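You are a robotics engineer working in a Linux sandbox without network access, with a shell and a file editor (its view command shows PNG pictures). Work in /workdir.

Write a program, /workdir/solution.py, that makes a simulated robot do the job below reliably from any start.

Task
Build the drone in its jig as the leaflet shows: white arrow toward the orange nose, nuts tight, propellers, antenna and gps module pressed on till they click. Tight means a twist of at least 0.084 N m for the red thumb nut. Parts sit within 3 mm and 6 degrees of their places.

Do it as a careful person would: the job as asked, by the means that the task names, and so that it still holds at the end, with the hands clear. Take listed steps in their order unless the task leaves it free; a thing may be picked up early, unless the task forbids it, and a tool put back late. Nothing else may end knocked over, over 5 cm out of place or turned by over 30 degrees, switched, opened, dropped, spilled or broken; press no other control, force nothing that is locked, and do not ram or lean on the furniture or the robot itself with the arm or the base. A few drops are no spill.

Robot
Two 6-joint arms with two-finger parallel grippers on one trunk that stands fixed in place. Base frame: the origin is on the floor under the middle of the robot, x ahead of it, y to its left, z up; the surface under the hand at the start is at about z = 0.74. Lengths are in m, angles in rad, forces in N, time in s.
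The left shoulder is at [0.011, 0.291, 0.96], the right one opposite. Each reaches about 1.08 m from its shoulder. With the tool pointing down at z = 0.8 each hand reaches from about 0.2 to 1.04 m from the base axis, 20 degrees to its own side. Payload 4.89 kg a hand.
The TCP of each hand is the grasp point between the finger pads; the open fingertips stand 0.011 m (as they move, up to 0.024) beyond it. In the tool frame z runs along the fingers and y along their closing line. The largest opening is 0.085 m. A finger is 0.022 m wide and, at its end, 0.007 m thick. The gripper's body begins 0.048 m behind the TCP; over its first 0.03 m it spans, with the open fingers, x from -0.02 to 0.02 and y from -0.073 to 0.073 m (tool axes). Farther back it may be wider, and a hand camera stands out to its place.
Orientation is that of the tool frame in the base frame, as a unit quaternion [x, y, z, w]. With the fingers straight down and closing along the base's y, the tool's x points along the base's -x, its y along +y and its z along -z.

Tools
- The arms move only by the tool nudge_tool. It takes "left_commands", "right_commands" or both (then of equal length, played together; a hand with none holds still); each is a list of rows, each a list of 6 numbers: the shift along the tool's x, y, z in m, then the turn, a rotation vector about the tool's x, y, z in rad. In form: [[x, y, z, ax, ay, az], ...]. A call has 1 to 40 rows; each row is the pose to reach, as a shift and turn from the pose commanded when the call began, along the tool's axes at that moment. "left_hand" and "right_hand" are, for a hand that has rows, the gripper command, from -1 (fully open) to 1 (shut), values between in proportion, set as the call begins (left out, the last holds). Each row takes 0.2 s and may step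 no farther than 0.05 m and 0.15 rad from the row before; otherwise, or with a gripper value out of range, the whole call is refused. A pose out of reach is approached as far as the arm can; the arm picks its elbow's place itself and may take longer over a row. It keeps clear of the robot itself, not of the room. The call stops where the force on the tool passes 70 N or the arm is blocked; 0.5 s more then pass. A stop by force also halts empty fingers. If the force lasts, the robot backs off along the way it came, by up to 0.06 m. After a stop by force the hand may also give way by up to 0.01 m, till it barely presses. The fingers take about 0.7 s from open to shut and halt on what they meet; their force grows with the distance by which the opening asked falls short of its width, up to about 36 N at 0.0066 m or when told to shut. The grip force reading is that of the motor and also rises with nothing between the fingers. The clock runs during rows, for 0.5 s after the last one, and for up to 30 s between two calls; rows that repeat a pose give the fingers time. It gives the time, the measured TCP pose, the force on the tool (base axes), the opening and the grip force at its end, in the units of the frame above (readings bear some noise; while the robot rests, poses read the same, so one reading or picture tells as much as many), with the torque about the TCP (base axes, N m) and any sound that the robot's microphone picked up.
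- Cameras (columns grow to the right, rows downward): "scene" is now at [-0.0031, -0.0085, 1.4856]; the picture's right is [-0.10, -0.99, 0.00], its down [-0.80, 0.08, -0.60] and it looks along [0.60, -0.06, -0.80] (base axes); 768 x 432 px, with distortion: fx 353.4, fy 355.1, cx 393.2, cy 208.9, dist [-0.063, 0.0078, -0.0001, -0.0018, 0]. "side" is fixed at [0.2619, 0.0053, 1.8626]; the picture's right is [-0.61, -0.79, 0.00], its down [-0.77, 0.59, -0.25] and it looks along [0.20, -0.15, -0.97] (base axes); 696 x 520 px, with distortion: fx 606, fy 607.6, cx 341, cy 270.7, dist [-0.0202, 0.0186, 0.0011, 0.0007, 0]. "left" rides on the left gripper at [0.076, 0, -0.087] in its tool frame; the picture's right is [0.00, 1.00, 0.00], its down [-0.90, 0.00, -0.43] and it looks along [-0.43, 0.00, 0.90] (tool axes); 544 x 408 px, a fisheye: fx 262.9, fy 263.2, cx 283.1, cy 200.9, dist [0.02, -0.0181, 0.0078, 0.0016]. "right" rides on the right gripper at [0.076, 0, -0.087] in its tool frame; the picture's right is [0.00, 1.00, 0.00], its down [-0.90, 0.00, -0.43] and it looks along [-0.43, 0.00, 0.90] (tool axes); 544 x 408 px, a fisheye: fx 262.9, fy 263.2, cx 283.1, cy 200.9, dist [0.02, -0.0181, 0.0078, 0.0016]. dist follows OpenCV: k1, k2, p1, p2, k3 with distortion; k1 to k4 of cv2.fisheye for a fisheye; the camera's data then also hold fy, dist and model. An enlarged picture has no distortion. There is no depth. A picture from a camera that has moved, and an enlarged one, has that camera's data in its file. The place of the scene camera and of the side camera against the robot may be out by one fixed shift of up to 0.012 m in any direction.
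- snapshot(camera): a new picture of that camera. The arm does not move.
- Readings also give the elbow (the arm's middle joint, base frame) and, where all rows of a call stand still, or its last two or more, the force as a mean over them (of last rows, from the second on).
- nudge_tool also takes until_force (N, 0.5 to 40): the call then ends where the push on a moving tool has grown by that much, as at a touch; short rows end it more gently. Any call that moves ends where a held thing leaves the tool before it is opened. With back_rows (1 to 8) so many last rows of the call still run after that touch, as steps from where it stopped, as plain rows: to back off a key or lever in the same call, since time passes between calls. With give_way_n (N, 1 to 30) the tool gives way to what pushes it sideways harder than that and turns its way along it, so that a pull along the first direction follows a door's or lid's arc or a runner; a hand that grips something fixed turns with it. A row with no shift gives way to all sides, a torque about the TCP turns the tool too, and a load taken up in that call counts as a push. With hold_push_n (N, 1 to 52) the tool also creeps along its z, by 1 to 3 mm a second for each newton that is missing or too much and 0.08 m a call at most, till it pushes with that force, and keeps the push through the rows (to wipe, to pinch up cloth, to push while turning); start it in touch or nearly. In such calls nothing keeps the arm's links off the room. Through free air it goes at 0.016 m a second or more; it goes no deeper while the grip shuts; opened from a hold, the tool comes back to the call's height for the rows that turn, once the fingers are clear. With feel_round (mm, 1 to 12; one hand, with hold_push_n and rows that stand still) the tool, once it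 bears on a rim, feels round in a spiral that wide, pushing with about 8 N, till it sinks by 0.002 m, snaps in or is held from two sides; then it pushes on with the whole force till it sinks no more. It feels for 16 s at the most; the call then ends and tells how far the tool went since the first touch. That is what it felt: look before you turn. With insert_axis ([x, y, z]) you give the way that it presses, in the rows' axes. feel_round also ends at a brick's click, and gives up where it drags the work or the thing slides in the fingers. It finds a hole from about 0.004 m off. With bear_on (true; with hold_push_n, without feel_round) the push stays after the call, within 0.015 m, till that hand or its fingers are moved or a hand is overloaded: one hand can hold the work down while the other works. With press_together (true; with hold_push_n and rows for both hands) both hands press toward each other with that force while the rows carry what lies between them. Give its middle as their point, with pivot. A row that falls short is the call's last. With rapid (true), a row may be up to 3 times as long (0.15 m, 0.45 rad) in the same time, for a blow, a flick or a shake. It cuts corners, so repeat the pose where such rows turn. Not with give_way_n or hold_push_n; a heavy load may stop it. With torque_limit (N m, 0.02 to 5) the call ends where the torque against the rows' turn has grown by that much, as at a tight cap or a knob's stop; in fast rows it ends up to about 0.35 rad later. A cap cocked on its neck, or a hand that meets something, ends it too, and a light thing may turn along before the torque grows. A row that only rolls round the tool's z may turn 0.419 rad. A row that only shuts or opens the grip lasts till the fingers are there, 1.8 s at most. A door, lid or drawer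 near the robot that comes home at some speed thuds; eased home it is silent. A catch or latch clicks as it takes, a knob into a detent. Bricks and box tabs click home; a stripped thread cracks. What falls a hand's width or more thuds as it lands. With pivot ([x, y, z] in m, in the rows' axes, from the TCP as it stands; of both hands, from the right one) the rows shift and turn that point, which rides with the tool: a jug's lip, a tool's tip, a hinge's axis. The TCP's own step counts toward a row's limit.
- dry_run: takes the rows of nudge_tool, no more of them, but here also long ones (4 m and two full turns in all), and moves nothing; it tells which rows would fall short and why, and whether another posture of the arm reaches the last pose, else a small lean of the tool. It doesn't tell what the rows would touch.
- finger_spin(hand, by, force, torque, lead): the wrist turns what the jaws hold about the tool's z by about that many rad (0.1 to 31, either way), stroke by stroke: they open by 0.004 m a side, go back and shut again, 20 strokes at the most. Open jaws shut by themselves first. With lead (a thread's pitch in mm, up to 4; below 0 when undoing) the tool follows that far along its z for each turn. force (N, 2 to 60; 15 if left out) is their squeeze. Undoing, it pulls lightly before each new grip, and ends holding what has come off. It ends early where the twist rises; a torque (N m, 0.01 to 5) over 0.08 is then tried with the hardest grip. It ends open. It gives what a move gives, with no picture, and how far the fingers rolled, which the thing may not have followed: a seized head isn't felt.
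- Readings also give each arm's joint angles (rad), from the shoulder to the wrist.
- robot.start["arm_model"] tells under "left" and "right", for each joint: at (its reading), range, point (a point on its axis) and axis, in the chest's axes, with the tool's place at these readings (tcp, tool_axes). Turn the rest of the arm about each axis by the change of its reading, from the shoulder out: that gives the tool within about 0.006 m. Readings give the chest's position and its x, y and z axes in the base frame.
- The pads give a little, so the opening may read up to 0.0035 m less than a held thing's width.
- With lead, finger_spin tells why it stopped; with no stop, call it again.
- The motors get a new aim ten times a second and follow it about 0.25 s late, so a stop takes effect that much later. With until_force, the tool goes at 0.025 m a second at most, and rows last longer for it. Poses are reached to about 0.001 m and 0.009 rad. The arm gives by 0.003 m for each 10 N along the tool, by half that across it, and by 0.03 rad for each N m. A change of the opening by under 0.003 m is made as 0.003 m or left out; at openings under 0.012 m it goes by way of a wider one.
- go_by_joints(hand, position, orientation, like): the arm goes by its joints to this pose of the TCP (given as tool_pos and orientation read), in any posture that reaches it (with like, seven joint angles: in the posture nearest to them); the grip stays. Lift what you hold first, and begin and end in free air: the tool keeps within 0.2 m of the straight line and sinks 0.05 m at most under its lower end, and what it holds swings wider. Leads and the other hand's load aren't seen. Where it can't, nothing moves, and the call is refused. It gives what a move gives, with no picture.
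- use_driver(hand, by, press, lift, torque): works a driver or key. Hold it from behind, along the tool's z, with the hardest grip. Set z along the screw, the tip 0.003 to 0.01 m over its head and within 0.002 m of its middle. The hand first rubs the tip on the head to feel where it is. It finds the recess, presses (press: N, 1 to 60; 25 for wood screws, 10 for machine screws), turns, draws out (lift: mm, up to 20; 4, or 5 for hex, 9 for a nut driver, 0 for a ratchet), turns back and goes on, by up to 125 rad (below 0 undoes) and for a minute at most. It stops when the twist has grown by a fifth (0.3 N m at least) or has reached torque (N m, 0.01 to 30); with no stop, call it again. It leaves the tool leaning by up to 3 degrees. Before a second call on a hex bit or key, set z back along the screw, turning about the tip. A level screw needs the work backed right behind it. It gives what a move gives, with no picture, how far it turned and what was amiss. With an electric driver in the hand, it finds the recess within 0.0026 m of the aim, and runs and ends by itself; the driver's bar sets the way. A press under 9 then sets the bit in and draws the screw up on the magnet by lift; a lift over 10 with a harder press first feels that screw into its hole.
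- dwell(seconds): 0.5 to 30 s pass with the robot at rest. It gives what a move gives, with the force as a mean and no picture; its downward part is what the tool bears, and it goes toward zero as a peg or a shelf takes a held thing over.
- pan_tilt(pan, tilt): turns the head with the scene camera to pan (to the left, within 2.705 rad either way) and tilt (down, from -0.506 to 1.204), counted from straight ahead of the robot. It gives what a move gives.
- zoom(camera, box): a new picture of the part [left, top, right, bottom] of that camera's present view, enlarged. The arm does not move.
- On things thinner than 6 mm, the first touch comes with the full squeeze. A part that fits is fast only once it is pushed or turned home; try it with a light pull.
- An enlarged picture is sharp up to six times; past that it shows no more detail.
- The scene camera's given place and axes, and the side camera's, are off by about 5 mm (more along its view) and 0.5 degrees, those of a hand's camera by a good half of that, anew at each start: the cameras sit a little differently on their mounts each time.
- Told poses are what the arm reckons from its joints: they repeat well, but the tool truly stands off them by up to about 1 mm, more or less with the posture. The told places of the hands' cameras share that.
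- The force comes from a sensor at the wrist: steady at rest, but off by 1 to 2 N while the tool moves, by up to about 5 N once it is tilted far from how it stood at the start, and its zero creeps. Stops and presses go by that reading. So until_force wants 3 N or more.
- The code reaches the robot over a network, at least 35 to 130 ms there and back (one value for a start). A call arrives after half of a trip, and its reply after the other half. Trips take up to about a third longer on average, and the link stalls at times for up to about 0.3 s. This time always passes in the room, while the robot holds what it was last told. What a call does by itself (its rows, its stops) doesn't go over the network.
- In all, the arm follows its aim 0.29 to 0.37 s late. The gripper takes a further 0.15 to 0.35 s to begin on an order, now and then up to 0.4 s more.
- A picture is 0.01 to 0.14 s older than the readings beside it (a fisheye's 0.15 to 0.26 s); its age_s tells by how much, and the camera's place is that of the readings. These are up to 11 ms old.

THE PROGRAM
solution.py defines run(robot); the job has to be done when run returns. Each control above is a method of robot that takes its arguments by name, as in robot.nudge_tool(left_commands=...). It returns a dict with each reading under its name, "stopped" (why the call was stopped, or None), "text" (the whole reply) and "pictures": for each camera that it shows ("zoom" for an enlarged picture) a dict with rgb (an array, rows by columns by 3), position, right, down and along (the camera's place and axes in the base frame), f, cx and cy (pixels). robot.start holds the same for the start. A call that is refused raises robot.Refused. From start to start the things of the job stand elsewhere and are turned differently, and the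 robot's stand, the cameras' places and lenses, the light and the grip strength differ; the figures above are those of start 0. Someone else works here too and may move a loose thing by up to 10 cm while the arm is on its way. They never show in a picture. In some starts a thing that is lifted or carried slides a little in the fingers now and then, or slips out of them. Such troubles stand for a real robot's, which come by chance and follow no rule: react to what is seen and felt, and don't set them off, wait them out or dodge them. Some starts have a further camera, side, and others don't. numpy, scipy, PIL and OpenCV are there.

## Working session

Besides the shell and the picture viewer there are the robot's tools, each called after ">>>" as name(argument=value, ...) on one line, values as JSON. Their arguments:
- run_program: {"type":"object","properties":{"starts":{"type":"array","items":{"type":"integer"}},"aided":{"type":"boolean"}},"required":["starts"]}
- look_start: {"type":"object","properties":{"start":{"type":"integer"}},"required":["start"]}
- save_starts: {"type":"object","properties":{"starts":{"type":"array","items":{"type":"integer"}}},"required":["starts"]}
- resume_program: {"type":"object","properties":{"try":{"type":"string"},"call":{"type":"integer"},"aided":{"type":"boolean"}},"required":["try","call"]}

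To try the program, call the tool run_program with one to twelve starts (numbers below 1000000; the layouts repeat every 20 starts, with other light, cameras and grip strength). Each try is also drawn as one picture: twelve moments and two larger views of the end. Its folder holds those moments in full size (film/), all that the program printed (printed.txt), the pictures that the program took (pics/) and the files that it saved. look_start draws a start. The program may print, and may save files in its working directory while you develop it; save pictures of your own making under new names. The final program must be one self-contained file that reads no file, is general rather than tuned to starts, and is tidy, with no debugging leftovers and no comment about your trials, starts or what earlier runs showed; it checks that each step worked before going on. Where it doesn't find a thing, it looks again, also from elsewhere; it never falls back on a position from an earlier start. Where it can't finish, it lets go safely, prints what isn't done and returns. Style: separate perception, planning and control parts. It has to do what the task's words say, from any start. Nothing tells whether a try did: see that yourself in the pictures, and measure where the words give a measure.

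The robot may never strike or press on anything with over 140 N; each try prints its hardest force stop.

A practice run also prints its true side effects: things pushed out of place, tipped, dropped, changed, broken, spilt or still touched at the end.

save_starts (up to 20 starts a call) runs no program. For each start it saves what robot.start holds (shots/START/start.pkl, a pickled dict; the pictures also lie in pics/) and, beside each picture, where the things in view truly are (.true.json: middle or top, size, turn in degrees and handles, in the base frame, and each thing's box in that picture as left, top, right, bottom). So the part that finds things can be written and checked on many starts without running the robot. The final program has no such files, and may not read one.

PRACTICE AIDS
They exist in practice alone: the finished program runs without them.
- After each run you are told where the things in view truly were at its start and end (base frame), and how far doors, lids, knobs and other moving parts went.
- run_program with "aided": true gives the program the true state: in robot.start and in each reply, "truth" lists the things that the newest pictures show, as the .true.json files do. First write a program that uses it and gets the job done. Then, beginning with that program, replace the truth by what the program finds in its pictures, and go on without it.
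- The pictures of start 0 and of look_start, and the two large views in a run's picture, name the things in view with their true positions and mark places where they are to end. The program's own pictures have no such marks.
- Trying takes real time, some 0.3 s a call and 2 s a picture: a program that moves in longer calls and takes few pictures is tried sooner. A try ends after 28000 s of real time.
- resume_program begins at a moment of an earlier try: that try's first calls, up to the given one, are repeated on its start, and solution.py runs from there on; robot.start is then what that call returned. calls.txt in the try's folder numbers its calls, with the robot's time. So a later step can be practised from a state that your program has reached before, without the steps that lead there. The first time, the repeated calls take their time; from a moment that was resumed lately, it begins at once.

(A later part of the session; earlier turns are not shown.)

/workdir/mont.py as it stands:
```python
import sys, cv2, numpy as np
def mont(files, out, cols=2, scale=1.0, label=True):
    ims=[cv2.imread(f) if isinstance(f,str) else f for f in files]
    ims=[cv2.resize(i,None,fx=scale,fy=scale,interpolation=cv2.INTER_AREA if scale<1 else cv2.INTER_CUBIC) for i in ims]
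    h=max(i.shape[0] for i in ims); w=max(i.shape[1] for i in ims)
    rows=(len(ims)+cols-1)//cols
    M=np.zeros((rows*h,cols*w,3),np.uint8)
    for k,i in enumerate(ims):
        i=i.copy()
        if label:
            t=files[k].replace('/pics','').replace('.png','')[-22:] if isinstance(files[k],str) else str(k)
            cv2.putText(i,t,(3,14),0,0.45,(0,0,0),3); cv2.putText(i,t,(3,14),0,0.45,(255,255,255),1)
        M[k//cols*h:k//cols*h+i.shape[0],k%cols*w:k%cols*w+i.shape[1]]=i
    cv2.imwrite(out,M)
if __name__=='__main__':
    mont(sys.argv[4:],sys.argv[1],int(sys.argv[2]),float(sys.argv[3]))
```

```bash
cd /workdir; cat src/f_job.py src/z_debug.py build.py dev/sm.py
```

```text
# ======================================================================================
# The job
# ======================================================================================

SURE = 0.42             # share of a part's edges that a picture must confirm
SURVEY_BOXES = ([100, 15, 315, 250], [251, 15, 466, 250])
TIGHT = 0.14            # N m, safely above what the task asks for
THREAD_PITCH = 0.7
CLICK_PUSHES = (28, 36)
PATIENCE = 8            # mishaps in a row before the job is given up


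class Job:
    def __init__(self, robot):
        self.rig = Rig(robot)
        self.hands = self.rig.hands
        self.bench = Bench(rectangle(400, 750, -450, 450))
        self.base = Place(FRAME, None, np.eye(4), 0)
        self.steps = leaflet(self.base)
        self.in_work = None     # the place to which a part was last brought

    @property
    def jig(self):
        return self.base.item.pose

    # Getting to know the bench.

    def outlook(self, hand, back=0.0):
        """The pose high over the hand's half of the mat."""
        x, y = self.bench.mat.mean(axis=0)
        return tool_down((x - 5 - back, y + hand.side * 250, MAT_Z + 340), np.pi)

    def park(self, hand):
        aside = shift(y=hand.side * 130, z=-40) @ self.outlook(hand, 80)
        if apart(hand.pose, aside) > 20:
            hand.travel(self.bench, aside)

    def make_room(self, hand):
        for other in self.hands:
            if other is not hand:
                self.park(other)

    def survey(self, back=0.0):
        """Pictures of the whole mat, two by each hand."""
        views = {}
        for hand in sorted(self.hands, key=lambda hand: hand.pose[2, 3]):
            self.make_room(hand)
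            hand.travel(self.bench, self.outlook(hand, back), MAX_OPENING)
            views[hand] = [hand.zoom(box) for box in SURVEY_BOXES]
        return views

    def calibrate(self, hand):
        """Measure the base plate from four sides, and with it how the hand's camera sits."""
        self.make_room(hand)
        views, frame = [], self.base.item
        for side, tilt, offset in ((-1.6, 0, (40, 40, 90)), (0, 0.4, (20, 0, 100)),
                                   (0, -0.35, (0, 0, 100)), (1.6, 0, (40, -40, 90))):
            aim = tool_down(apply(self.jig, (0, 0, 25)), np.pi + side)
            hand.travel(self.bench, aim @ pitch(-tilt) @ shift(*-np.array(offset)))
            views.append(hand.look([frame], 18))
        fit = calibrate(views, self.jig)
        if fit.support < 0.5:
            raise Mishap("the base plate isn't seen clearly")
        hand.mount = views[0].mount
        if not frame.mounted:
            frame.pose, frame.mounted = shift(*fit.pose[:2, 3], MAT_Z) @ spin(heading(fit.pose)), True
        hand.bias = hand.bias + (self.jig - fit.pose)[:3, 3]

    def begin(self, setbacks):
        """Find the mat, the jig and the parts."""
        self.bench = Bench(find_mat([hand.lens for hand in self.hands], self.bench.mat))
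        self.bench.clutter[:] = False
        seen = self.survey(look_back(setbacks))
        views = sum(seen.values(), [])
        self.bench = Bench(find_mat(views, self.bench.mat))
        frames = find_items(views, FRAME, [], self.bench.near_mat)
        self.bench.items = [item for _, item in frames[:1]]
        self.bench.note_clutter(views)
        if not frames:
            raise Mishap("the jig isn't seen")
        self.base.item = self.bench.items[0]
        for hand in list(seen)[::-1]:
            self.calibrate(hand)
            for view in seen[hand]:
                view.mount = hand.mount
        self.bench.take_stock(views)

    # Taking a part.

    def plan(self, items, places, hands=None):
        """The best way to bring one of the items to one of the places."""
        plan = choose(self.bench, hands or self.hands, items, places, self.jig)
        if not plan:
            raise Mishap(f"no {places[0].shape.name} is within reach" if items else f"no {places[0].shape.name} is seen")
        return plan

    def inspect(self, hand, item, side):
        """Look at a loose item from above and note how it lies and what is around it."""
        hand.travel(self.bench, viewpoint(apply(item.pose, item.shape.middle), side))
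        view = hand.look([item], 45)
        fit = locate([view], item.shape, item.pose, 10, self.bench.covers(item, item.pose))
        if fit.support < SURE:
            self.bench.misses.append(copy(item))
            raise Mishap(f"the {item.shape.name} isn't where it was seen")
        item.pose = fit.pose
        self.bench.note_clutter([view])
        return view

    def take(self, plan):
        """Grip the item where it lies; returns the plan as it stands after a close look."""
        hand, item, shape = plan.hand, plan.item, plan.item.shape
        self.make_room(hand)
        first = self.inspect(hand, item, heading(item.pose @ tool_on(plan.grip)))
        plan = self.plan([item], [plan.place], [hand])
        over = shape.corners[:, 2].max() - plan.grip.tips + 14
        hand.travel(self.bench, item.pose @ tool_on(plan.grip, over), plan.grip.width + 2 * FINGER_GAP)
        fit = locate([first, hand.look([item], 10)], shape, item.pose, 8, self.bench.covers(item, item.pose))
        if fit.support < SURE:
            raise Mishap(f"the {shape.name} has moved")
        item.pose = fit.pose
        grasp = item.pose @ tool_on(plan.grip, plan.lift)
        self.bench.failed_grips.append(grasp)
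        hand.follow([grasp @ shift(z=10 - over)])
        hand.advance((grasp - hand.pose)[:3, 3], 6, pace=5)
        if (inverse(grasp) @ hand.pose)[2, 3] < -2.5:
            raise Mishap(f"the fingers met something on their way to the {shape.name}")
        hand.set_fingers(0)
        if abs(hand.opening - plan.grip.width + 0.5) > 3:
            hand.set_fingers(plan.grip.width + 2 * FINGER_GAP)
            raise Mishap(f"the fingers missed the {shape.name}")
        self.bench.failed_grips.pop()
        hand.item, hand.held = item, plan.held
        hand.held[[0, 2], 3] = (inverse(hand.pose) @ item.pose)[[0, 2], 3]
        return plan

    def put_aside(self, hand):
        """Set what the hand holds down on a free spot of the mat."""
        item = hand.item
        item.pose = hand.pose @ hand.held
        spot = free_spot(self.bench, item, self.jig)
        hand.follow([shift(z=22) @ hand.pose])
        hand.travel(self.bench, shift(z=14) @ spot @ inverse(hand.held))
        hand.advance(np.array([0, 0, -22.0]), 3, pace=1.5)
        item.pose = hand.pose @ hand.held
        hand.let_go(30)

    # Mounting a part.

    def look_at_carrier(self, plan):
        """Measure the part that is to carry the held one, while it isn't hidden yet."""
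        hand, carrier = plan.hand, plan.place.carrier.item
        hand.travel(self.bench, plan.seat @ shift(z=plan.place.depth + 19) @ inverse(hand.held) @ shift(x=-45))
        plan.item.pose = hand.pose @ hand.held
        view = hand.look([carrier], 8)
        fit = fit_edges([view], carrier.shape, carrier.pose, (1, 0.4, 0.02, 0.03), 2.0,
                        self.bench.covers(carrier, carrier.pose))
        if fit.support < SURE:
            raise Mishap(f"the {carrier.shape.name} isn't seen in its place")
        carrier.pose = fit.pose
        return view

    def line_up(self, plan, views):
        """Hold the part straight over its seat, as a picture of both shows it; returns the seat."""
        hand, item, carrier = plan.hand, plan.item, plan.place.carrier.item
        others = [other for other in self.bench.items if other.mounted and other is not carrier]
        landmark = joined(carrier, others) if carrier.shape is FRAME else carrier.shape
        above = shift(z=plan.place.depth + 4)
        hand.travel(self.bench, plan.seat @ above @ inverse(hand.held))
        for _ in range(4):
            item.pose = hand.pose @ hand.held
            view = hand.look([item, carrier], 6)
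            fit = locate_held(view, item.shape, item.pose)
            if fit.support < SURE:
                raise Mishap(f"the {item.shape.name} isn't seen in the fingers")
            item.pose, hand.held = fit.pose, inverse(hand.pose) @ fit.pose
            fit = fit_edges([*views, view], landmark, carrier.pose, (0.4, 0.2, 0.002, 0.004), 0.8,
                            self.bench.covers(carrier, carrier.pose))
            seat = fit.pose @ plan.place.seat @ plan.turn if fit.support > SURE and fit.seen > 50 else plan.seat
            error = untwist(inverse(seat @ above) @ item.pose)
            if np.abs(error[:2]).max() > 0.5 or np.abs(error[3:]).max() > 0.008:
                hand.follow([seat @ above @ inverse(hand.held)])
            if np.abs(error[:3]).max() < 1.5 and np.abs(error[3:]).max() < 0.02:
                return seat
        raise Mishap(f"the {item.shape.name} can't be lined up")

    def lower(self, plan, seat, feel):
        """Lower the part onto its bolts, shaft or socket; tells whether it got as far as it should."""
        hand, place, down = plan.hand, plan.place, -seat[:3, 2]
        left_over = 2.0 if place.fastening == "rest" else min(4.8, place.depth / 2)
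        if hand.gap(seat) > place.depth:
            hand.advance(down * 8.5, 4, pace=1.2)
        if hand.gap(seat) > max(place.depth - 3, left_over):
            if not feel:
                return False
            hand.feel_round(down)
        if hand.gap(seat) > 5:
            hand.advance(down * (hand.gap(seat) - 3), 8)
        hand.advance(down * (hand.gap(seat) + 2.5), 4, pace=1.2)
        if hand.gap(seat) > left_over and feel:
            hand.feel_round(down)
        return hand.gap(seat) < left_over

    def bring(self, plan):
        """Carry the held part to its place and lower it; returns its seat."""
        hand = plan.hand
        hand.follow([shift(z=22) @ hand.pose])
        views = [] if plan.place.carrier is self.base else [self.look_at_carrier(plan)]
        self.in_work = plan.place
        for attempt in range(4):
            seat = self.line_up(plan, views)
            if self.lower(plan, seat, feel=attempt > 0):
                return seat
            hand.follow([shift(*seat[:3, 2] * (plan.place.depth + 5 - hand.gap(seat))) @ hand.pose])
        raise Mishap(f"the {plan.item.shape.name} doesn't go on")

    def screw_down(self, hand, seat):
        """Run the nut down with a light grip, then tighten it."""
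        hand.roll(hand.roll_room[0], hold_push_n=3)
        for _ in range(6):
            hand.roll(hand.roll_room[1], opening=21)
            hand.roll(hand.roll_room[0], THREAD_PITCH, opening=11)
            if hand.opening < 11.7:
                break
        hand.roll(hand.roll_room[1] / 2, opening=21)
        self.tighten(hand, seat)

    def tighten(self, hand, seat):
        for _ in range(5):
            turned, tight = hand.spin(12, TIGHT, THREAD_PITCH)
            if tight and turned < 0.5:
                return
        raise Mishap("the thumb nut doesn't get tight")

    def press_home(self, hand, seat):
        for push in CLICK_PUSHES:
            if "snap" in hand.advance(-seat[:3, 2] * (hand.gap(seat) + push), push, pace=1.5)["text"]:
                return
        if hand.gap(seat) > 0.5:
            raise Mishap(f"the {hand.item.shape.name} doesn't click home")

    def mount(self, plan):
        plan = self.take(plan)
        hand, item, place = plan.hand, plan.item, plan.place
        seat = on_its_way_in(item, place)
        if seat is None:
            seat = self.bring(plan)
        elif not self.lower(plan, seat, feel=True):
            raise Mishap(f"the {item.shape.name} is stuck")
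        try:
            if place.fastening == "screw":
                self.screw_down(hand, seat)
            elif place.fastening == "click":
                self.press_home(hand, seat)
        finally:
            item.pose = seat
            hand.let_go(place.depth + 15)
        fit = fit_edges([hand.look([item], 10)], item.shape, seat, (0.5, 1, 0.02, 0.01), 2.0,
                        self.bench.covers(item, seat))
        error = untwist(inverse(seat) @ fit.pose)
        if fit.support < SURE or np.abs(error[:3]).max() > 2.5 or np.abs(error[3:]).max() > 0.08:
            raise Mishap(f"the {item.shape.name} doesn't sit in its place")
        item.pose, item.mounted, place.item = fit.pose, True, item

    def fill_one(self, places):
        """Mount one part of a step, or clear away what lies where it is to go."""
        plan = self.plan([item for place in places for item in self.bench.loose(place.shape)], places)
        blockers = [item for item in in_the_way(self.bench, plan.place) if item is not plan.item]
        if blockers:
            self.put_aside(self.take(self.plan(blockers[:1], [None])).hand)
        else:
            self.mount(plan)

    # Going on after a mishap.

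    def free_hands(self):
        """Put down what the hands still hold, and take them up from the work."""
        for hand in self.hands:
            if hand.item and hand.opening > 3:
                self.put_aside(hand)
            elif hand.pose[2, 3] < MAT_Z + 150:
                hand.item = None
                hand.follow([hand.pose @ shift(z=-35)])

    def left_in_place(self):
        """The part, if any, that got onto the place last worked at without being finished."""
        place, self.in_work = self.in_work, None
        if place is None or place.item:
            return []
        seat, hand = seat_of(place), min(self.hands, key=lambda hand: apart(hand.pose, self.jig))
        self.make_room(hand)
        views = []
        for offset in ((35, 0, 110), (0, 0, 85)):
            hand.travel(self.bench, viewpoint(apply(seat, place.shape.middle), np.pi, offset), MAX_OPENING)
            views.append(hand.look([Item(place.shape, seat)], 20))
        covers = [(item.pose, item.shape.solids) for item in self.bench.items if item.mounted]
        fit = locate(views, place.shape, seat @ shift(z=3), 12, covers)
        if fit.support < 0.6:
            return []
        self.in_work = place
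        return [Item(place.shape, fit.pose)]

    def recover(self, setbacks):
        self.free_hands()
        if self.base.item and self.base.item.mounted:
            known = self.left_in_place()
            self.bench.take_stock(sum(self.survey(look_back(setbacks)).values(), []), known)

    def persist(self, action):
        """Carry out an action; after a mishap, see how things stand and try again."""
        for setbacks in range(PATIENCE):
            try:
                if setbacks:
                    self.recover(setbacks)
                return action(setbacks)
            except Mishap as mishap:
                print(f"Trying again: {mishap}.")
        raise Mishap("too many mishaps in a row")

    def do(self, places):
        while empty := [place for place in places if place.item is None]:
            self.persist(lambda _: self.fill_one(empty))

    def run(self):
        try:
            self.persist(self.begin)
            for places in self.steps:
                self.do(places)
        except Mishap as mishap:
            missing = [place.shape.name for places in self.steps for place in places if place.item is None]
            print(f"Giving up: {mishap}. Not mounted: {', '.join(missing)}.")
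        else:
            print("The drone is built.")
        self.free_hands()
        for hand in sorted(self.hands, key=lambda hand: hand.pose[2, 3]):
            self.park(hand)


def run(robot):
    cv2.setNumThreads(1)
    Job(robot).run()


# ---- development only ----
import pickle as _pk, time as _time, os as _os, sys as _sys, traceback as _tb
_D = dict(n=0, k=0, log=None, t0=_time.time(), rig=None)
_OPT = dict(resume=None, stop=None, skip='')
#OPT#
def _L(*a):
    if _D['log'] is None: _D['log'] = open('log.txt', 'w')
    _D['log'].write(f"[{_D['n']}] " + ' '.join(map(str, a)) + '\n'); _D['log'].flush()
def _show(T): return f"({T[0,3]:.1f},{T[1,3]:.1f},{T[2,3]:.1f} y{np.degrees(heading(T)):.1f} l{np.degrees(lean(T)):.1f})"
def _d(A, B):
    e = untwist(inverse(A) @ B); return "d(" + " ".join(f"{v:.2f}" for v in e[:3]) + " | " + " ".join(f"{v:.1f}" for v in np.degrees(e[3:])) + ")"
def _who(skip=2):
    f = _sys._getframe(skip); names = []
    while f and len(names) < 2:
        n = f.f_code.co_name
        if not n.startswith(('_', '<')) and n not in ('play', 'call', 'nudge'): names.append(n)
        f = f.f_back
    return '<'.join(names)
_call = Rig.call
def _rcall(self, name, **a):
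    r = _call(self, name, **a); _D['n'] += 1
    if name != 'zoom':
        h = next((h for h in self.hands if h.name + '_commands' in a or a.get('hand') == h.name), self.hands[0])
        rows = a.get(h.name + '_commands', [])
        o = {k: (round(v, 3) if isinstance(v, float) else v) for k, v in a.items() if not k.endswith('_commands') and k not in ('rapid', 'hand')}
        _L(f"t{r['clock']:.0f} {h.name[0]} {_who()} r{len(rows)} {o or ''} -> {_show(h.pose)} F{h.force.round(1).tolist()} w{h.opening:.1f}", ('STOP ' + r['stopped'].replace('stopped in ', '').replace('the force on the tool changed by as much as was asked', 'touch').split('; the commanded')[0][:150]) if r['stopped'] else '')
        with open('texts.txt', 'a') as f: f.write(f"[{_D['n']}] {r['text']}\n")
        extra = [l for l in r['text'].split('\n') if l.strip() and not l.startswith(('clock', 'left', 'right', 'chest', 'head', 'stopped', 'strokes'))]
        if extra: _L('   TEXT', ' / '.join(extra)[:400])
    return r
Rig.call = _rcall
_vinit = View.__init__
def _view(self, picture, mount, tool, opening, bias=(0, 0, 0)):
    _vinit(self, picture, mount, tool, opening, bias); self.n = _D['n']
    if picture.get('model') != 'fisheye':
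        with open('views.pkl', 'ab') as f: _pk.dump((self.n, {k: v for k, v in picture.items() if k != 'rgb'}, cv2.imencode('.jpg', self.rgb, [1, 97])[1], mount, tool, opening, np.array(bias)), f)
View.__init__ = _view
_fit = fit_edges
def _fit_edges(views, shape, guess, spread, reach=1.2, others=(), mount_spread=None):
    f = _fit(views, shape, guess, spread, reach, others, mount_spread)
    _L(f"   fit {_who()} {shape.name} v{[v.n for v in views]} {_show(f.pose)} s{f.support:.2f}/{f.seen} {_d(guess, f.pose)}")
    with open('fits.pkl', 'ab') as o:
        _pk.dump(dict(n=_D['n'], who=_who(), views=[v.n for v in views], shape=shape.name, guess=guess, spread=spread, reach=reach, pose=f.pose, support=f.support,
                      others=[(p, next(s.name for s in [FRAME] + PARTS if s.solids is so)) for p, so in others]), o)
    return f
fit_edges = _fit_edges
_minit = Mishap.__init__
def _mishap(self, *a): _minit(self, *a); _L('MISHAP', *a)
Mishap.__init__ = _mishap
class _P(_pk.Pickler):
    def persistent_id(self, o):
        if isinstance(o, Shape): return ('shape', o.name)
        if isinstance(o, Rig): return ('rig',)
        if isinstance(o, Hand): return ('hand', o.name)
        if isinstance(o, type) and o.__name__ in ('Item', 'Place', 'Bench', 'Grip', 'Plan', 'Solid'): return ('class', o.__name__)
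def _save(job):
    _os.makedirs('state', exist_ok=True)
    with open(f"state/{_D['n']}.pkl", 'wb') as f:
        d = {k: v for k, v in job.__dict__.items() if k not in ('rig', 'hands')}
        import io, zlib
        b = io.BytesIO(); _P(b).dump((d, [(h.mount, h.bias) for h in job.hands])); f.write(zlib.compress(b.getvalue(), 1))
def _load(job, path):
    import io, zlib
    class U(_pk.Unpickler):
        def persistent_load(self, i):
            return {'shape': lambda: next(s for s in [FRAME] + PARTS if s.name == i[1]), 'rig': lambda: job.rig,
                    'hand': lambda: next(h for h in job.hands if h.name == i[1]), 'class': lambda: globals()[i[1]]}[i[0]]()
    d, hs = U(io.BytesIO(zlib.decompress(open(path, 'rb').read()))).load()
    job.__dict__.update(d)
    for k in ('misses', 'failed_grips'): job.bench.__dict__.setdefault(k, [])
    fresh = sum(leaflet(Place(FRAME, None, np.eye(4), 0)), [])
    for p, q in zip(sum(job.steps, []), fresh): p.seat, p.depth = q.seat, q.depth
    for h, (m, b) in zip(job.hands, hs): h.mount, h.bias = m, b
_pick = Job.take
def _jpick(self, plan, *a):
    _save(self)
    _L(f"=== {plan.item.shape.name} {plan.hand.name} at {_show(plan.item.pose)} cost {plan.cost:.1f} cpu {_time.process_time():.0f} real {_time.time() - _D['t0']:.0f}")
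    if _OPT['stop'] == plan.item.shape.name: raise SystemExit
    p = _pick(self, plan, *a); _L(f"   plan {p.grip} lift {p.lift} cost {p.cost:.1f}"); return p
Job.take = _jpick
_begin = Job.begin
def _jbegin(self, k):
    if _OPT['resume']:
        _D['n'] = int(_os.path.basename(_OPT['resume'])[:-4]); _load(self, _OPT['resume'])
    else:
        _begin(self, k)
        _L('items', [(i.shape.name[:5], *i.key[:2].round().astype(int).tolist()) for i in self.bench.items], [h.bias.round(2) for h in self.hands])
Job.begin = _jbegin
_gap = Hand.gap
_lower = Job.lower
def _jlower(self, plan, seat, feel):
    r = _lower(self, plan, seat, feel); _L(f"   lower {plan.item.shape.name} {r} gap {plan.hand.gap(seat):.1f}"); return r
Job.lower = _jlower
print = lambda *a, _p=print: (_L('PRINT', *a), str(a[0]).startswith('Trying') or _p(*a))
_do = Job.do
def _jdo(self, places):
    if places[0].shape.name not in _OPT['skip']: _do(self, places)
Job.do = _jdo
_run = run
def run(robot):
    if _OPT['resume']:
        st = _pk.load(open(_os.path.dirname(_os.path.dirname(_OPT['resume'])) + '/start.pkl', 'rb'))
        now = dict(robot.start); robot.start.update(st)
        _rinit = Rig.__init__
        def init(self, robot):
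            _rinit(self, robot); self.readings.update(now)
        Rig.__init__ = init
    _pk.dump(dict(robot.start) if not _OPT['resume'] else st, open('start.pkl', 'wb'))
    try: _run(robot)
    except SystemExit: pass
    except Exception:
        _L(_tb.format_exc()); print(_tb.format_exc()[-120:])
    _L(f"END cpu {_time.process_time():.0f} real {_time.time() - _D['t0']:.0f}")
import glob,sys
# python3 build.py [final | key=value ...]
final=sys.argv[1:]==['final']
s=''.join(open(f).read() for f in sorted(glob.glob('/workdir/src/[a-y]_*.py')))
if not final:
    s+=open('/workdir/src/z_debug.py').read().replace('#OPT#','_OPT.update(%r)'%dict(a.split('=') for a in sys.argv[1:]))
compile(s,'solution.py','exec')
open('/workdir/solution.py','w').write(s); print(len(s.split('\n')),'lines')
# summary of runs: python3 dev/sm.py 015 [full]
import glob,sys,re
for d in sorted(glob.glob(f'/workdir/runs/{sys.argv[1]}*'),key=lambda d:int(d.split('start')[1])):
    try: L=open(d+'/log.txt').read().split('\n')
    except FileNotFoundError: print(d,'no log'); continue
    out=[]
    for i,l in enumerate(L):
        n=l[1:l.index(']')] if l.startswith('[') and ']' in l else ''
        if '] === ' in l:
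            m=re.search(r'=== (\w)\w* ?(\w)?\w* (left|right)',l); nm=l.split('=== ')[1].split(' ')
            out.append({'motor':'a','clamp':'C','speed':'E','flight':'F','camera':'P','tail':'T','top':'O','thumb':'n','gps':'G','antenna':'A','pink':'p','yellow':'y'}[nm[0]])
        elif 'MISHAP' in l: out.append(f' <{n}:'+l.split('MISHAP ')[1].replace('the ','').replace('stopped in ','').split(';')[0][:70]+'> ')
        elif 'lower ' in l and 'False' in l: out.append(f'[{n}:gap{l.split()[-1]}]')
        elif 'feel_round<' in l: out.append('~')
        elif 'put_aside' in l and 'advance' in l: out.append('_')
        elif 'Traceback' in l: out.append(f' CRASH@{n} '+[x for x in L[i:] if x and not x.startswith((' ','['))][0][:100])
        elif 'PRINT' in l and 'Trying' not in l: out.append(' '+l.split('PRINT ')[1][:40])
        elif '] END' in l: out.append(' '+l.split('END ')[1])
    print(d.split('/')[-1],''.join(out))
```

```bash
cd /workdir; python3 dev/sm.py 015 | cut -c1-900; ls runs/015_start5; cat dev/fv.py
```

```text
015_start1  <13:left hand fell short>  <14:left hand fell short>  <15:left hand fell short>  <16:left hand fell short>  <37:left hand fell short>  <38:left hand fell short>  <39:left hand fell short>  <40:left hand fell short>  <40:too many mishaps in a row>  Giving up: too many mishaps in a row. No cpu 2 real 108
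015_start2 aaan <83:fingers met something on their way to thumb nut> n_n_a <126:left hand was stopped: row 6 (left hand): held thing left tool> a <141:no motor arm is within reach> a <152:no motor arm is within reach> n_a <175:no motor arm is within reach> n <187:thumb nut has moved> a <197:no motor arm is within reach> a <208:motor arm isn't where it was seen> a <219:no motor arm is within reach> a <230:no motor arm is within reach> a <241:no motor arm is within reach> a <252:motor arm isn't where it was seen>  <252:too many mishaps in a row>  Giving up: too many mishaps in a row. No cpu 36 real 827
015_start3 aaan_a <106:left hand was stopped: row 7 (left hand): held thing left tool> n_n_a[158:gap2.2]CEFTPOGA[312:gap12.9]yppy <385:no yellow propeller is within reach> y <396:yellow propeller isn't where it was seen> y <410:right hand fell short>  <411:right hand fell short> y <422:no yellow propeller is within reach> y <433:no yellow propeller is within reach>  <441:no yellow propeller is seen> y <452:no yellow propeller is within reach>  <452:too many mishaps in a row>  Giving up: too many mishaps in a row. No cpu 26 real 1389
015_start4  <13:left hand fell short>  <14:left hand fell short>  <15:left hand fell short>  <16:left hand fell short>  <28:right hand fell short>  <29:right hand fell short>  <30:right hand fell short>  <31:right hand fell short>  <31:too many mishaps in a row>  Giving up: too many mishaps in a row. No <32:right hand fell short>  CRASH@32 <run_path>.Mishap: the right hand fell short  line 1361, in follow cpu 2 real 80
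015_start5 aaa[81:gap3.9]~[89:gap4.0]~[96:gap4.0]~[104:gap4.3] <105:motor arm doesn't go on> _aaCEFTPO[267:gap10.6]G <281:gps module isn't where it was seen> G <291:gps module isn't where it was seen> G <301:gps module isn't where it was seen> G <312:gps module isn't where it was seen> G <322:gps module isn't where it was seen> G <332:gps module isn't where it was seen> G <342:gps module isn't where it was seen> G <352:gps module isn't where it was seen>  <352:too many mishaps in a row>  Giving up: too many mishaps in a row. No cpu 24 real 1145
015_start6 aaE_a <80:fingers met something on their way to motor arm> a[104:gap2.8]~[111:gap2.8]~[119:gap2.9]~[126:gap3.0] <127:motor arm doesn't go on> _an_aCEFTP[280:gap21.8]~OGAypp <405:no yellow propeller is seen> y The drone is built. cpu 25 real 1524
015_start7  <13:left hand fell short>  <14:left hand fell short>  <15:left hand fell short>  <16:left hand fell short>  <17:left hand fell short>  <18:left hand fell short>  <19:left hand fell short>  <31:right hand fell short>  <31:too many mishaps in a row>  Giving up: too many mishaps in a row. No <32:right hand fell short>  CRASH@32 <run_path>.Mishap: the right hand fell short  line 1361, in follow cpu 2 real 72
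015_start8  <13:left hand fell short>  <14:left hand fell short>  <15:left hand fell short>  <16:left hand fell short>  <17:left hand fell short>  <18:left hand fell short>  <19:left hand fell short>  <31:right hand fell short>  <31:too many mishaps in a row>  Giving up: too many mishaps in a row. No <32:right hand fell short>  CRASH@32 <run_path>.Mishap: the right hand fell short  line 1361, in follow cpu 2 real 99
015_start9  <13:right hand fell short>  <14:right hand fell short>  <15:right hand fell short>  <16:right hand fell short>  <28:left hand fell short>  <29:left hand fell short>  <30:left hand fell short>  <31:left hand fell short>  <31:too many mishaps in a row>  Giving up: too many mishaps in a row. No <32:left hand fell short>  CRASH@32 <run_path>.Mishap: the left hand fell short , line 1361, in follow cpu 2 real 77
015_start10 aaa[78:gap2.4]~[86:gap2.3]~[94:gap2.1]~[102:gap2.1] <103:motor arm doesn't go on> _a[135:gap29.8]aCEF[216:gap9.8]PTOG <282:gps module isn't where it was seen> G <292:gps module isn't where it was seen>  <294:left hand fell short> G <303:gps module isn't where it was seen> G <313:no gps module is within reach> G <322:right hand fell short>  <323:right hand fell short>  <330:no gps module is within reach>  <330:too many mishaps in a row>  Giving up: too many mishaps in a row. No cpu 24 real 1243
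015_start11 aaan_n_aCEFPTOG <230:right hand fell short>  <231:right hand fell short>  <232:right hand fell short>  <233:right hand fell short> G <243:gps module isn't where it was seen> G <253:right hand fell short>  <254:right hand fell short>  <255:right hand fell short>  <255:too many mishaps in a row>  Giving up: too many mishaps in a row. No cpu 16 real 917
015_start19 aaa <71:fingers met something on their way to motor arm> a[96:gap2.5]~[103:gap2.9]~[111:gap2.7]~[118:gap2.6] <119:motor arm doesn't go on> _aE_a <175:fingers met something on their way to motor arm> a <192:fingers met something on their way to motor arm> a <209:fingers met something on their way to motor arm> a <226:fingers met something on their way to motor arm> a <243:fingers met something on their way to motor arm> a <260:fingers met something on their way to motor arm> a <277:fingers met something on their way to motor arm> a <294:fingers met something on their way to motor arm>  <294:too many mishaps in a row>  Giving up: too many mishaps in a row. No cpu 39 real 950
calls.txt
film
film.png
fits.pkl
log.txt
pics
printed.txt
solution.py
start.pkl
state
texts.txt
views.pkl
# python3 fv.py run n [n ...]   draws the fits made at these call numbers (n:k = only the k-th fit), or the plain view
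from lib import *
import glob,os
SH={s.name:s for s in [FRAME]+PARTS}
def loadall(p):
    out=[]
    with open(p,'rb') as f:
        while True:
            try: out.append(pickle.load(f))
            except EOFError: return out
def rundir(r): return sorted(glob.glob(f'/workdir/runs/{r}*'))[0] if '_' not in r else '/workdir/runs/'+r.replace('_','_start') if 'start' not in r else '/workdir/runs/'+r
class Run:
    def __init__(s,r):
        s.d=rundir(r); s.raw={e[0]:e for e in loadall(s.d+'/views.pkl')}; s.fits=loadall(s.d+'/fits.pkl')
        for f in s.fits: f['others']=[(p,SH[n].solids) for p,n in f['others']]
    def view(s,n):
        _,p,j,m,t,o,b=s.raw[n]; return View({**p,'rgb':cv2.imdecode(j,1)},m,t,o,b)
if __name__=='__main__':
    ims=[]; k=float(os.environ.get('K',1)); cols=int(os.environ.get('C',3))
    for a in sys.argv[1:]:
        if '_' in a or (len(a)==3 and a[0]=='0') or a[0]=='r': R=Run(a.lstrip('r')); continue
        plain=a.endswith('p'); a=a.rstrip('p')
        n=int(a.split(':')[0]); fs=[f for f in R.fits if f['n']==n]
        if ':' in a: fs=[fs[int(a.split(':')[1])]]
        best={}
        for f in fs:
            if f['shape'] not in best or f['support']>best[f['shape']]['support']: best[f['shape']]=f
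        v=R.view(n); im=cv2.resize(v.rgb[...,::-1],None,fx=k,fy=k,interpolation=cv2.INTER_CUBIC).copy()
        if not plain:
            for f in best.values(): draw(v,SH[f['shape']],f['pose'],f['others'],im,k)
        cv2.putText(im,f"{os.path.basename(R.d)} {n} "+' '.join(f"{f['support']:.2f}" for f in best.values()),(25,14),0,0.45,(255,255,0),1)
        ims.append(im)
    mont(ims,'/tmp/a.png',min(cols,len(ims)),label=False)
```

```bash
cd /workdir; awk -F'[][]' '$2>=66 && $2<=84' runs/015_start5/log.txt | cut -c1-230; cat dev/lib.py; cat runs/015_start5/printed.txt | cut -c1-300 | head -40
```

```text
[66]    fit best<locate motor arm v[66] (631.7,219.9,763.2 y55.9 l1.0) s0.67/257 d(0.94 -0.23 0.22 | -0.3 0.9 0.3)
[66]    fit best<locate motor arm v[66] (631.7,219.9,763.1 y55.9 l0.9) s0.67/257 d(-0.64 -0.22 8.84 | -0.3 8.8 0.3)
[66]    fit best<locate motor arm v[66] (631.7,219.9,763.0 y55.9 l0.8) s0.67/258 d(-0.99 -0.20 18.91 | -0.3 17.9 0.3)
[66]    fit best<locate motor arm v[66] (631.7,219.9,763.1 y56.0 l0.8) s0.68/256 d(-0.58 4.65 8.78 | -0.7 8.8 -2.6)
[66]    fit best<locate motor arm v[66] (631.7,219.9,763.1 y55.9 l0.9) s0.68/257 d(-0.64 -0.30 8.82 | -0.9 8.8 0.3)
[66]    fit best<locate motor arm v[66] (631.7,219.9,763.2 y55.9 l1.0) s0.68/257 d(0.25 -0.39 3.27 | -0.3 3.8 0.4)
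[66]    fit best<locate motor arm v[66] (631.7,219.9,763.2 y55.9 l1.0) s0.69/257 d(-0.32 0.05 1.28 | -1.7 1.9 -0.4)
[66]    fit best<locate motor arm v[66] (631.7,219.9,763.2 y55.9 l1.0) s0.68/257 d(-0.06 -0.29 0.20 | -0.3 0.9 0.3)
[66]    fit best<locate motor arm v[66] (631.7,219.9,763.2 y55.9 l1.0) s0.68/257 d(0.23 -0.04 -0.88 | -1.8 -0.1 -0.4)
[67] t98 l follow<travel r5 {'left_hand': 0.44} -> (637.1,227.2,829.6 y-124.2 l0.6) F[0.7, 0.0, 0.5] w24.7 
[68]    fit best<locate motor arm v[66, 68] (632.1,219.9,761.7 y56.0 l0.5) s0.60/507 d(-0.86 -0.53 1.42 | -0.4 -0.2 0.1)
[68]    fit best<locate motor arm v[66, 68] (632.1,219.9,761.7 y56.0 l0.5) s0.60/507 d(-2.27 -0.53 10.36 | -0.4 7.8 0.1)
[68]    fit best<locate motor arm v[66, 68] (632.1,220.0,761.6 y56.0 l0.5) s0.61/507 d(-2.34 -0.52 20.69 | -0.4 16.9 0.1)
[68]    fit best<locate motor arm v[66, 68] (632.1,219.9,761.7 y56.0 l0.5) s0.61/507 d(0.27 -0.33 -1.33 | -0.0 -0.9 0.0)
[68]    fit best<locate motor arm v[66, 68] (632.1,219.9,761.7 y56.0 l0.4) s0.60/507 d(-0.68 -0.42 0.67 | -0.0 -0.9 0.0)
[68]    fit best<locate motor arm v[66, 68] (632.1,219.9,761.7 y56.0 l0.4) s0.60/507 d(-1.11 -0.15 2.53 | 1.0 0.8 0.7)
[68]    fit best<locate motor arm v[66, 68] (632.1,219.9,761.7 y56.0 l0.4) s0.60/507 d(-1.10 -0.02 2.49 | -4.6 0.8 -0.6)
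[68]    fit best<locate motor arm v[66, 68] (632.1,219.9,761.7 y56.0 l0.4) s0.60/507 d(-0.86 -0.47 1.43 | -3.2 -0.2 0.1)
[68]    fit best<locate motor arm v[66, 68] (632.1,219.9,761.7 y56.0 l0.5) s0.60/507 d(-1.29 -0.05 3.44 | 4.0 1.6 0.5)
[69] t101 l follow<take r3  -> (635.7,226.0,819.0 y-124.2 l0.8) F[0.0, 0.1, 1.1] w24.7 
[70] t103 l advance<take r8 {'until_force': 6} -> (636.2,227.4,782.4 y-124.2 l0.7) F[0.9, -0.3, 1.2] w24.7 
[71] t104 l set_fingers<take r1 {'left_hand': 1.0} -> (636.1,227.4,782.4 y-124.2 l0.7) F[0.5, -0.1, 1.1] w13.9 
[71]    plan Grip(x=8, tips=-3, side=3.141592653589793, width=13.8, cost=2.3, lift=3.5) lift 0.0 cost 8.4
[72] t106 l follow<bring r3  -> (635.8,227.3,804.1 y-124.2 l0.7) F[0.0, 0.1, -0.5] w13.9 
[73] t109 l follow<travel r12  -> (611.9,71.7,835.4 y77.4 l0.2) F[0.3, -0.2, 0.0] w13.9 
[74] t110 l follow<travel r6  -> (605.9,41.2,830.2 y45.5 l0.2) F[0.6, -0.5, 0.7] w13.9 
[75]    fit locate_held<line_up motor arm v[75] (609.7,44.8,809.7 y-133.6 l1.4) s0.74/105 d(3.33 0.17 0.23 | 1.2 -0.6 0.9)
[75]    fit line_up<bring base plate v[75] (643.7,78.7,749.7 y-179.4 l0.1) s0.66/305 d(-0.26 0.33 -0.34 | 0.1 -0.1 0.2)
[76] t112 l follow<line_up r3  -> (609.4,42.8,829.6 y44.6 l1.5) F[0.1, -0.9, -0.2] w13.9 
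[77]    fit locate_held<line_up motor arm v[77] (613.1,46.6,809.2 y-134.6 l0.1) s0.83/103 d(-0.04 0.26 0.18 | 0.4 0.3 -0.1)
[77]    fit line_up<bring base plate v[77] (643.8,78.5,749.6 y-179.4 l0.1) s0.66/299 d(-0.33 0.55 -0.37 | 0.1 -0.1 0.2)
[78] t113 l follow<line_up r3  -> (608.3,42.3,829.3 y44.6 l1.5) F[0.0, -0.6, -0.7] w13.9 
[79] t116 l advance<lower r8 {'until_force': 4} -> (608.5,42.5,821.3 y44.6 l1.5) F[0.7, -0.1, 0.2] w13.9 
[80] t119 l advance<lower r12 {'until_force': 8} -> (608.5,42.6,786.9 y44.6 l1.5) F[-0.4, -0.4, 2.5] w13.9 
[81] t120 l advance<lower r6 {'until_force': 4} -> (608.5,42.6,787.0 y44.6 l1.4) F[0.3, -0.4, 1.5] w13.9 STOP row 4 (left hand): touch
[81]    lower motor arm False gap 3.9
[82] t121 l follow<bring r3  -> (608.0,42.4,830.0 y44.6 l1.5) F[0.1, -1.0, 0.0] w13.9 
[83] t124 l follow<travel r7  -> (609.0,43.3,829.7 y44.6 l1.5) F[-0.1, -0.6, 0.5] w13.9 
[84]    fit locate_held<line_up motor arm v[84] (612.7,47.3,809.4 y-134.8 l0.0) s0.80/105 d(-0.21 -0.14 0.06 | -0.1 0.1 -0.2)
[84]    fit line_up<bring base plate v[84] (643.5,78.7,749.5 y-179.3 l0.1) s0.64/296 d(-0.04 0.34 -0.45 | 0.1 0.1 0.3)
# development only: loads the sources as one namespace
import glob,pickle,json,sys,time
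sys.path.insert(0,'/workdir')
for _f in sorted(glob.glob('/workdir/src/[a-y]_*.py')): exec(compile(open(_f).read(),_f,'exec'),globals())
from mont import mont
cv2.setNumThreads(1)
def tp(pr): 
    T=np.eye(4); T[:3,:3]=pr[1]; T[:3,3]=pr[0]*1000; return T
def draw(view,shape,place,others=(),im=None,k=1,solids=False):
    if im is None: im=cv2.resize(view.rgb[...,::-1],None,fx=k,fy=k,interpolation=cv2.INTER_CUBIC).copy()
    if solids:
        for s in shape.solids:
            h=cv2.convexHull(((view.project(apply(place,s.corners))+.5)*k-.5).astype(np.float32)); cv2.polylines(im,[(h*8).astype(np.int32)],True,(0,255,0),1,cv2.LINE_AA,3)
        return im
    sh=visible_edges(view,shape,place,others); P,_=shape.edges(apply(inverse(place),view.eye))
    for p in view.project(apply(place,P[sh])): cv2.circle(im,tuple((((p+.5)*k-.5)*16).astype(int)),int(14*k**.5),(0,255,0),-1,cv2.LINE_AA,4)
    return im
def draw_gripper(view,im,k=1):
    m=view.blind(1).astype(np.uint8); c,_=cv2.findContours(cv2.resize(m,None,fx=k,fy=k,interpolation=cv2.INTER_NEAREST),cv2.RETR_LIST,cv2.CHAIN_APPROX_SIMPLE); cv2.drawContours(im,c,-1,(0,255,255),1); return im
def show(T): return f"({T[0,3]:.2f},{T[1,3]:.2f},{T[2,3]:.2f} yaw {np.degrees(heading(T)):.2f} lean {np.degrees(lean(T)):.2f})"
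Giving up: too many mishaps in a row. Not mounted: thumb nut, thumb nut, thumb nut, thumb nut, gps module, antenna, pink propeller, yellow propeller, pink propeller, yellow propeller.
```

```bash
cd /workdir; for s in 3 5 6 10 19; do echo == $s; grep -E "plan Grip|lower motor" runs/015_start$s/log.txt | head -14 | cut -c1-130 | sed 's/side=3.14[0-9]*/side=pi/; s/, width=[0-9.]*//; s/Grip//'; done
```

```text
== 3
[33]    plan (x=31, tips=-3, side=pi, cost=0.0, lift=3.5) lift 0.0 cost 4.9
[40]    lower motor arm True gap 0.1
[51]    plan (x=31, tips=-3, side=pi, cost=0.0, lift=3.5) lift 0.0 cost 6.9
[61]    lower motor arm True gap -0.8
[71]    plan (x=31, tips=-3, side=pi, cost=0.0, lift=3.5) lift 0.0 cost 7.9
[80]    lower motor arm True gap 0.3
[91]    plan (x=0, tips=2.5, side=pi, cost=0.0, lift=2.0) lift 0.0 cost 4.1
[104]    plan (x=31, tips=-3, side=pi, cost=0.0, lift=3.5) lift 0.0 cost 9.0
[125]    plan (x=0, tips=2.5, side=pi, cost=0.0, lift=2.0) lift 0.0 cost 4.2
[137]    plan (x=0, tips=2.5, side=pi, cost=0.0, lift=2.0) lift 0.0 cost 4.2
[150]    plan (x=31, tips=-3, side=pi, cost=0.0, lift=3.5) lift 0.0 cost 8.4
[158]    lower motor arm False gap 2.2
[167]    lower motor arm True gap -0.0
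[178]    plan (x=0, tips=-3, side=pi, cost=0.0, lift=3.5) lift 0.0 cost 6.6
== 5
[33]    plan (x=31, tips=-3, side=pi, cost=0.0, lift=3.5) lift 0.0 cost 4.8
[42]    lower motor arm True gap 0.3
[52]    plan (x=31, tips=-3, side=pi, cost=0.0, lift=3.5) lift 0.0 cost 5.6
[61]    lower motor arm True gap -1.0
[71]    plan (x=8, tips=-3, side=pi, cost=2.3, lift=3.5) lift 0.0 cost 8.4
[81]    lower motor arm False gap 3.9
[89]    lower motor arm False gap 4.0
[96]    lower motor arm False gap 4.0
[104]    lower motor arm False gap 4.3
[129]    plan (x=31, tips=-3, side=pi, cost=0.0, lift=3.5) lift 3.5 cost 9.9
[139]    lower motor arm True gap 0.5
[149]    plan (x=31, tips=-3, side=pi, cost=0.0, lift=3.5) lift 0.0 cost 11.3
[159]    lower motor arm True gap -0.7
[170]    plan (x=0, tips=-3, side=pi, cost=0.0, lift=3.5) lift 0.0 cost 6.6
== 6
[32]    plan (x=31, tips=-3, side=pi, cost=0.0, lift=3.5) lift 1.75 cost 7.0
[39]    lower motor arm True gap 0.4
[49]    plan (x=31, tips=-3, side=pi, cost=0.0, lift=3.5) lift 0.0 cost 8.2
[57]    lower motor arm True gap -0.6
[68]    plan (x=0, tips=1.2, side=pi, cost=0.0, lift=1) lift 0.0 cost 5.0
[96]    plan (x=8, tips=-3, side=pi, cost=2.3, lift=3.5) lift 0.0 cost 9.2
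[104]    lower motor arm False gap 2.8
[111]    lower motor arm False gap 2.8
[119]    lower motor arm False gap 2.9
[126]    lower motor arm False gap 3.0
[151]    plan (x=31, tips=-3, side=pi, cost=0.0, lift=3.5) lift 0.0 cost 9.5
[158]    lower motor arm True gap -0.1
[168]    plan (x=0, tips=2.5, side=pi, cost=0.0, lift=2.0) lift 0.0 cost 4.0
[180]    plan (x=31, tips=-3, side=pi, cost=0.0, lift=3.5) lift 0.0 cost 10.1
== 10
[32]    plan (x=31, tips=-3, side=pi, cost=0.0, lift=3.5) lift 0.0 cost 6.0
[41]    lower motor arm True gap 0.2
[51]    plan (x=31, tips=-3, side=pi, cost=0.0, lift=3.5) lift 0.0 cost 6.9
[60]    lower motor arm True gap 0.5
[70]    plan (x=8, tips=-3, side=pi, cost=2.3, lift=3.5) lift 0.0 cost 10.5
[78]    lower motor arm False gap 2.4
[86]    lower motor arm False gap 2.3
[94]    lower motor arm False gap 2.1
[102]    lower motor arm False gap 2.1
[127]    plan (x=31, tips=-3, side=pi, cost=0.0, lift=3.5) lift 0.0 cost 8.1
[135]    lower motor arm False gap 29.8
[142]    lower motor arm True gap -0.5
[152]    plan (x=31, tips=-3, side=pi, cost=0.0, lift=3.5) lift 0.0 cost 9.2
[160]    lower motor arm True gap 0.5
== 19
[33]    plan (x=31, tips=-3, side=pi, cost=0.0, lift=3.5) lift 0.0 cost 5.0
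[41]    lower motor arm True gap -0.3
[51]    plan (x=31, tips=-3, side=pi, cost=0.0, lift=3.5) lift 0.0 cost 6.9
[60]    lower motor arm True gap -0.0
[87]    plan (x=8, tips=-3, side=pi, cost=2.3, lift=3.5) lift 0.0 cost 10.1
[96]    lower motor arm False gap 2.5
[103]    lower motor arm False gap 2.9
[111]    lower motor arm False gap 2.7
[118]    lower motor arm False gap 2.6
[143]    plan (x=31, tips=-3, side=pi, cost=0.0, lift=3.5) lift 0.0 cost 9.0
[151]    lower motor arm True gap -0.1
[163]    plan (x=0, tips=1.2, side=pi, cost=0.0, lift=1) lift 0.0 cost 5.9
```

```bash
cd /workdir; awk -F'[][]' '$2>=63 && $2<=72' runs/015_start19/log.txt | grep -v "fit best" | cut -c1-200; awk -F'[][]' '$2>=168 && $2<=176' runs/015_start19/log.txt | grep -v "fit best" | cut -c1-200; grep "fit best" runs/015_start19/log.txt | grep -E "^\[(69|173)\]" | cut -c1-150 | head -6
```

```text
[63]    fit mount<fill_one motor arm v[63] (676.1,-50.6,763.2 y-45.1 l0.6) s0.82/250 d(-0.13 0.36 0.48 | -0.1 0.4 0.1)
[63] === motor arm right at (688.5,132.9,754.5 y172.2 l8.0) cost 8.5 cpu 7 real 207
[64] t95 l follow<travel r12  -> (560.0,358.9,1050.2 y179.7 l0.1) F[1.1, -0.4, 0.6] w22.1 
[65] t98 r follow<travel r10  -> (628.1,91.3,896.1 y-23.3 l0.2) F[-0.5, -0.3, 0.7] w85.1 
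[66] t100 r follow<travel r5  -> (634.1,139.7,874.8 y-7.9 l0.2) F[-0.2, 0.0, -0.1] w85.1 
[68] t102 r follow<travel r5 {'right_hand': 0.44} -> (665.9,139.5,825.6 y-7.0 l6.2) F[0.7, 0.5, 0.5] w24.0 
[70] t104 r follow<take r3  -> (667.1,137.5,818.7 y-7.0 l8.2) F[0.4, 0.7, 0.3] w24.0 
[71] t107 r advance<take r8 {'until_force': 6} -> (663.2,138.2,787.6 y-7.0 l8.2) F[0.2, -0.2, 0.7] w24.0 STOP row 8 (right hand): touch
[71] MISHAP the fingers met something on their way to the motor arm
[71] PRINT Trying again: the fingers met something on their way to the motor arm.
[72] t108 r follow<free_hands r3  -> (667.8,138.9,822.3 y-7.0 l8.2) F[0.6, 0.7, -0.6] w24.0 
[168] t270 r follow<let_go r3  -> (575.9,-174.1,803.5 y90.5 l0.2) F[0.2, -0.2, -0.3] w49.9 
[168] === motor arm right at (687.9,133.1,754.5 y170.8 l8.0) cost 22.0 cpu 15 real 650
[169] t274 r follow<travel r12  -> (612.7,23.5,850.3 y-106.4 l0.3) F[-0.2, -0.7, 0.1] w49.9 
[170] t276 r follow<travel r8  -> (634.6,141.7,874.9 y-9.6 l0.3) F[0.0, -0.3, 0.4] w49.9 
[172] t278 r follow<travel r5 {'right_hand': 0.44} -> (688.2,136.5,823.5 y-7.0 l6.0) F[0.4, 0.1, 0.2] w24.0 
[174] t280 r follow<take r3  -> (690.0,135.2,811.2 y-7.1 l8.5) F[0.2, 0.3, 0.2] w24.0 
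[175] t283 r advance<take r8 {'until_force': 6} -> (685.9,135.0,784.1 y-6.9 l8.5) F[0.3, -0.7, 0.0] w23.7 STOP row 8 (right hand): touch
[175] MISHAP the fingers met something on their way to the motor arm
[175] PRINT Trying again: the fingers met something on their way to the motor arm.
[176] t284 r follow<free_hands r3  -> (690.9,135.7,819.1 y-7.1 l8.5) F[0.2, 0.3, -0.5] w24.0 
[69]    fit best<locate motor arm v[67, 69] (689.1,133.4,754.5 y173.1 l8.4) s0.62/512 d(1.97 0.69 -7.28 | 2.1 -8.1 0.2)
[69]    fit best<locate motor arm v[67, 69] (689.1,133.4,754.5 y173.1 l8.4) s0.62/512 d(-0.68 0.68 1.35 | 2.1 -0.2 0.1)
[69]    fit best<locate motor arm v[67, 69] (689.1,133.4,754.5 y173.1 l8.4) s0.63/513 d(-2.19 0.68 11.57 | 2.0 9.0 -0.1)
[69]    fit best<locate motor arm v[67, 69] (689.1,133.4,754.5 y173.1 l8.5) s0.62/512 d(-0.08 0.03 -1.06 | -0.1 -2.4 0.2)
[69]    fit best<locate motor arm v[67, 69] (689.1,133.4,754.5 y173.1 l8.5) s0.62/512 d(-0.08 0.03 -1.06 | -0.1 -2.4 0.2)
[69]    fit best<locate motor arm v[67, 69] (689.1,133.4,754.5 y173.1 l8.5) s0.62/512 d(-0.04 0.38 -1.17 | 2.1 -2.5 0.4)
```

```bash
cd /workdir/dev; K=0.7 C=3 python3 fv.py 015_19 67p 69p 173p 015_6 76p 78p 015_2 81p 2>&1 | tail -3; grep -n "zoom" ../runs/015_start6/calls.txt | sed -n 1,40p | cut -c1-30 | tr '\n' ' '
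```

```text
3:3 4.3 s zoom 4:4 4.4 s zoom 7:7 8.9 s zoom 8:8 9.0 s zoom 10:10 12.5 s zoom 12:12 15.4 s zoom 14:14 17.7 s zoom 16:16 20.5 s zoom 19:19 26.9 s zoom 21:21 29.8 s zoom 23:23 32.1 s zoom 25:25 35.0 s zoom 27:27 40.0 s zoom 29:29 42.5 s zoom 35:35 53.2 s zoom 42:42 64.8 s zoom 44:44 67.5 s zoom 46:46 69.9 s zoom 52:52 80.5 s zoom 54:54 82.0 s zoom 60:60 92.5 s zoom 63:63 98.0 s zoom 65:65 99.9 s zoom 76:76 118.7 s zoom 78:78 121.2 s zoom 83:83 130.2 s zoom 84:84 130.3 s zoom 87:87 134.7 s zoom 88:88 134.8 s zoom 91:91 141.2 s zoom 93:93 143.7 s zoom 100:100 156.8 s zoom 107:107 168.8 s zoom 114:114 186.5 s zoom 122:122 206.1 s zoom 134:134 236.1 s zoom 136:136 238.1 s zoom 138:138 241.0 s zoom 139:139 241.1 s zoom 142:142 245.3 s zoom 
```

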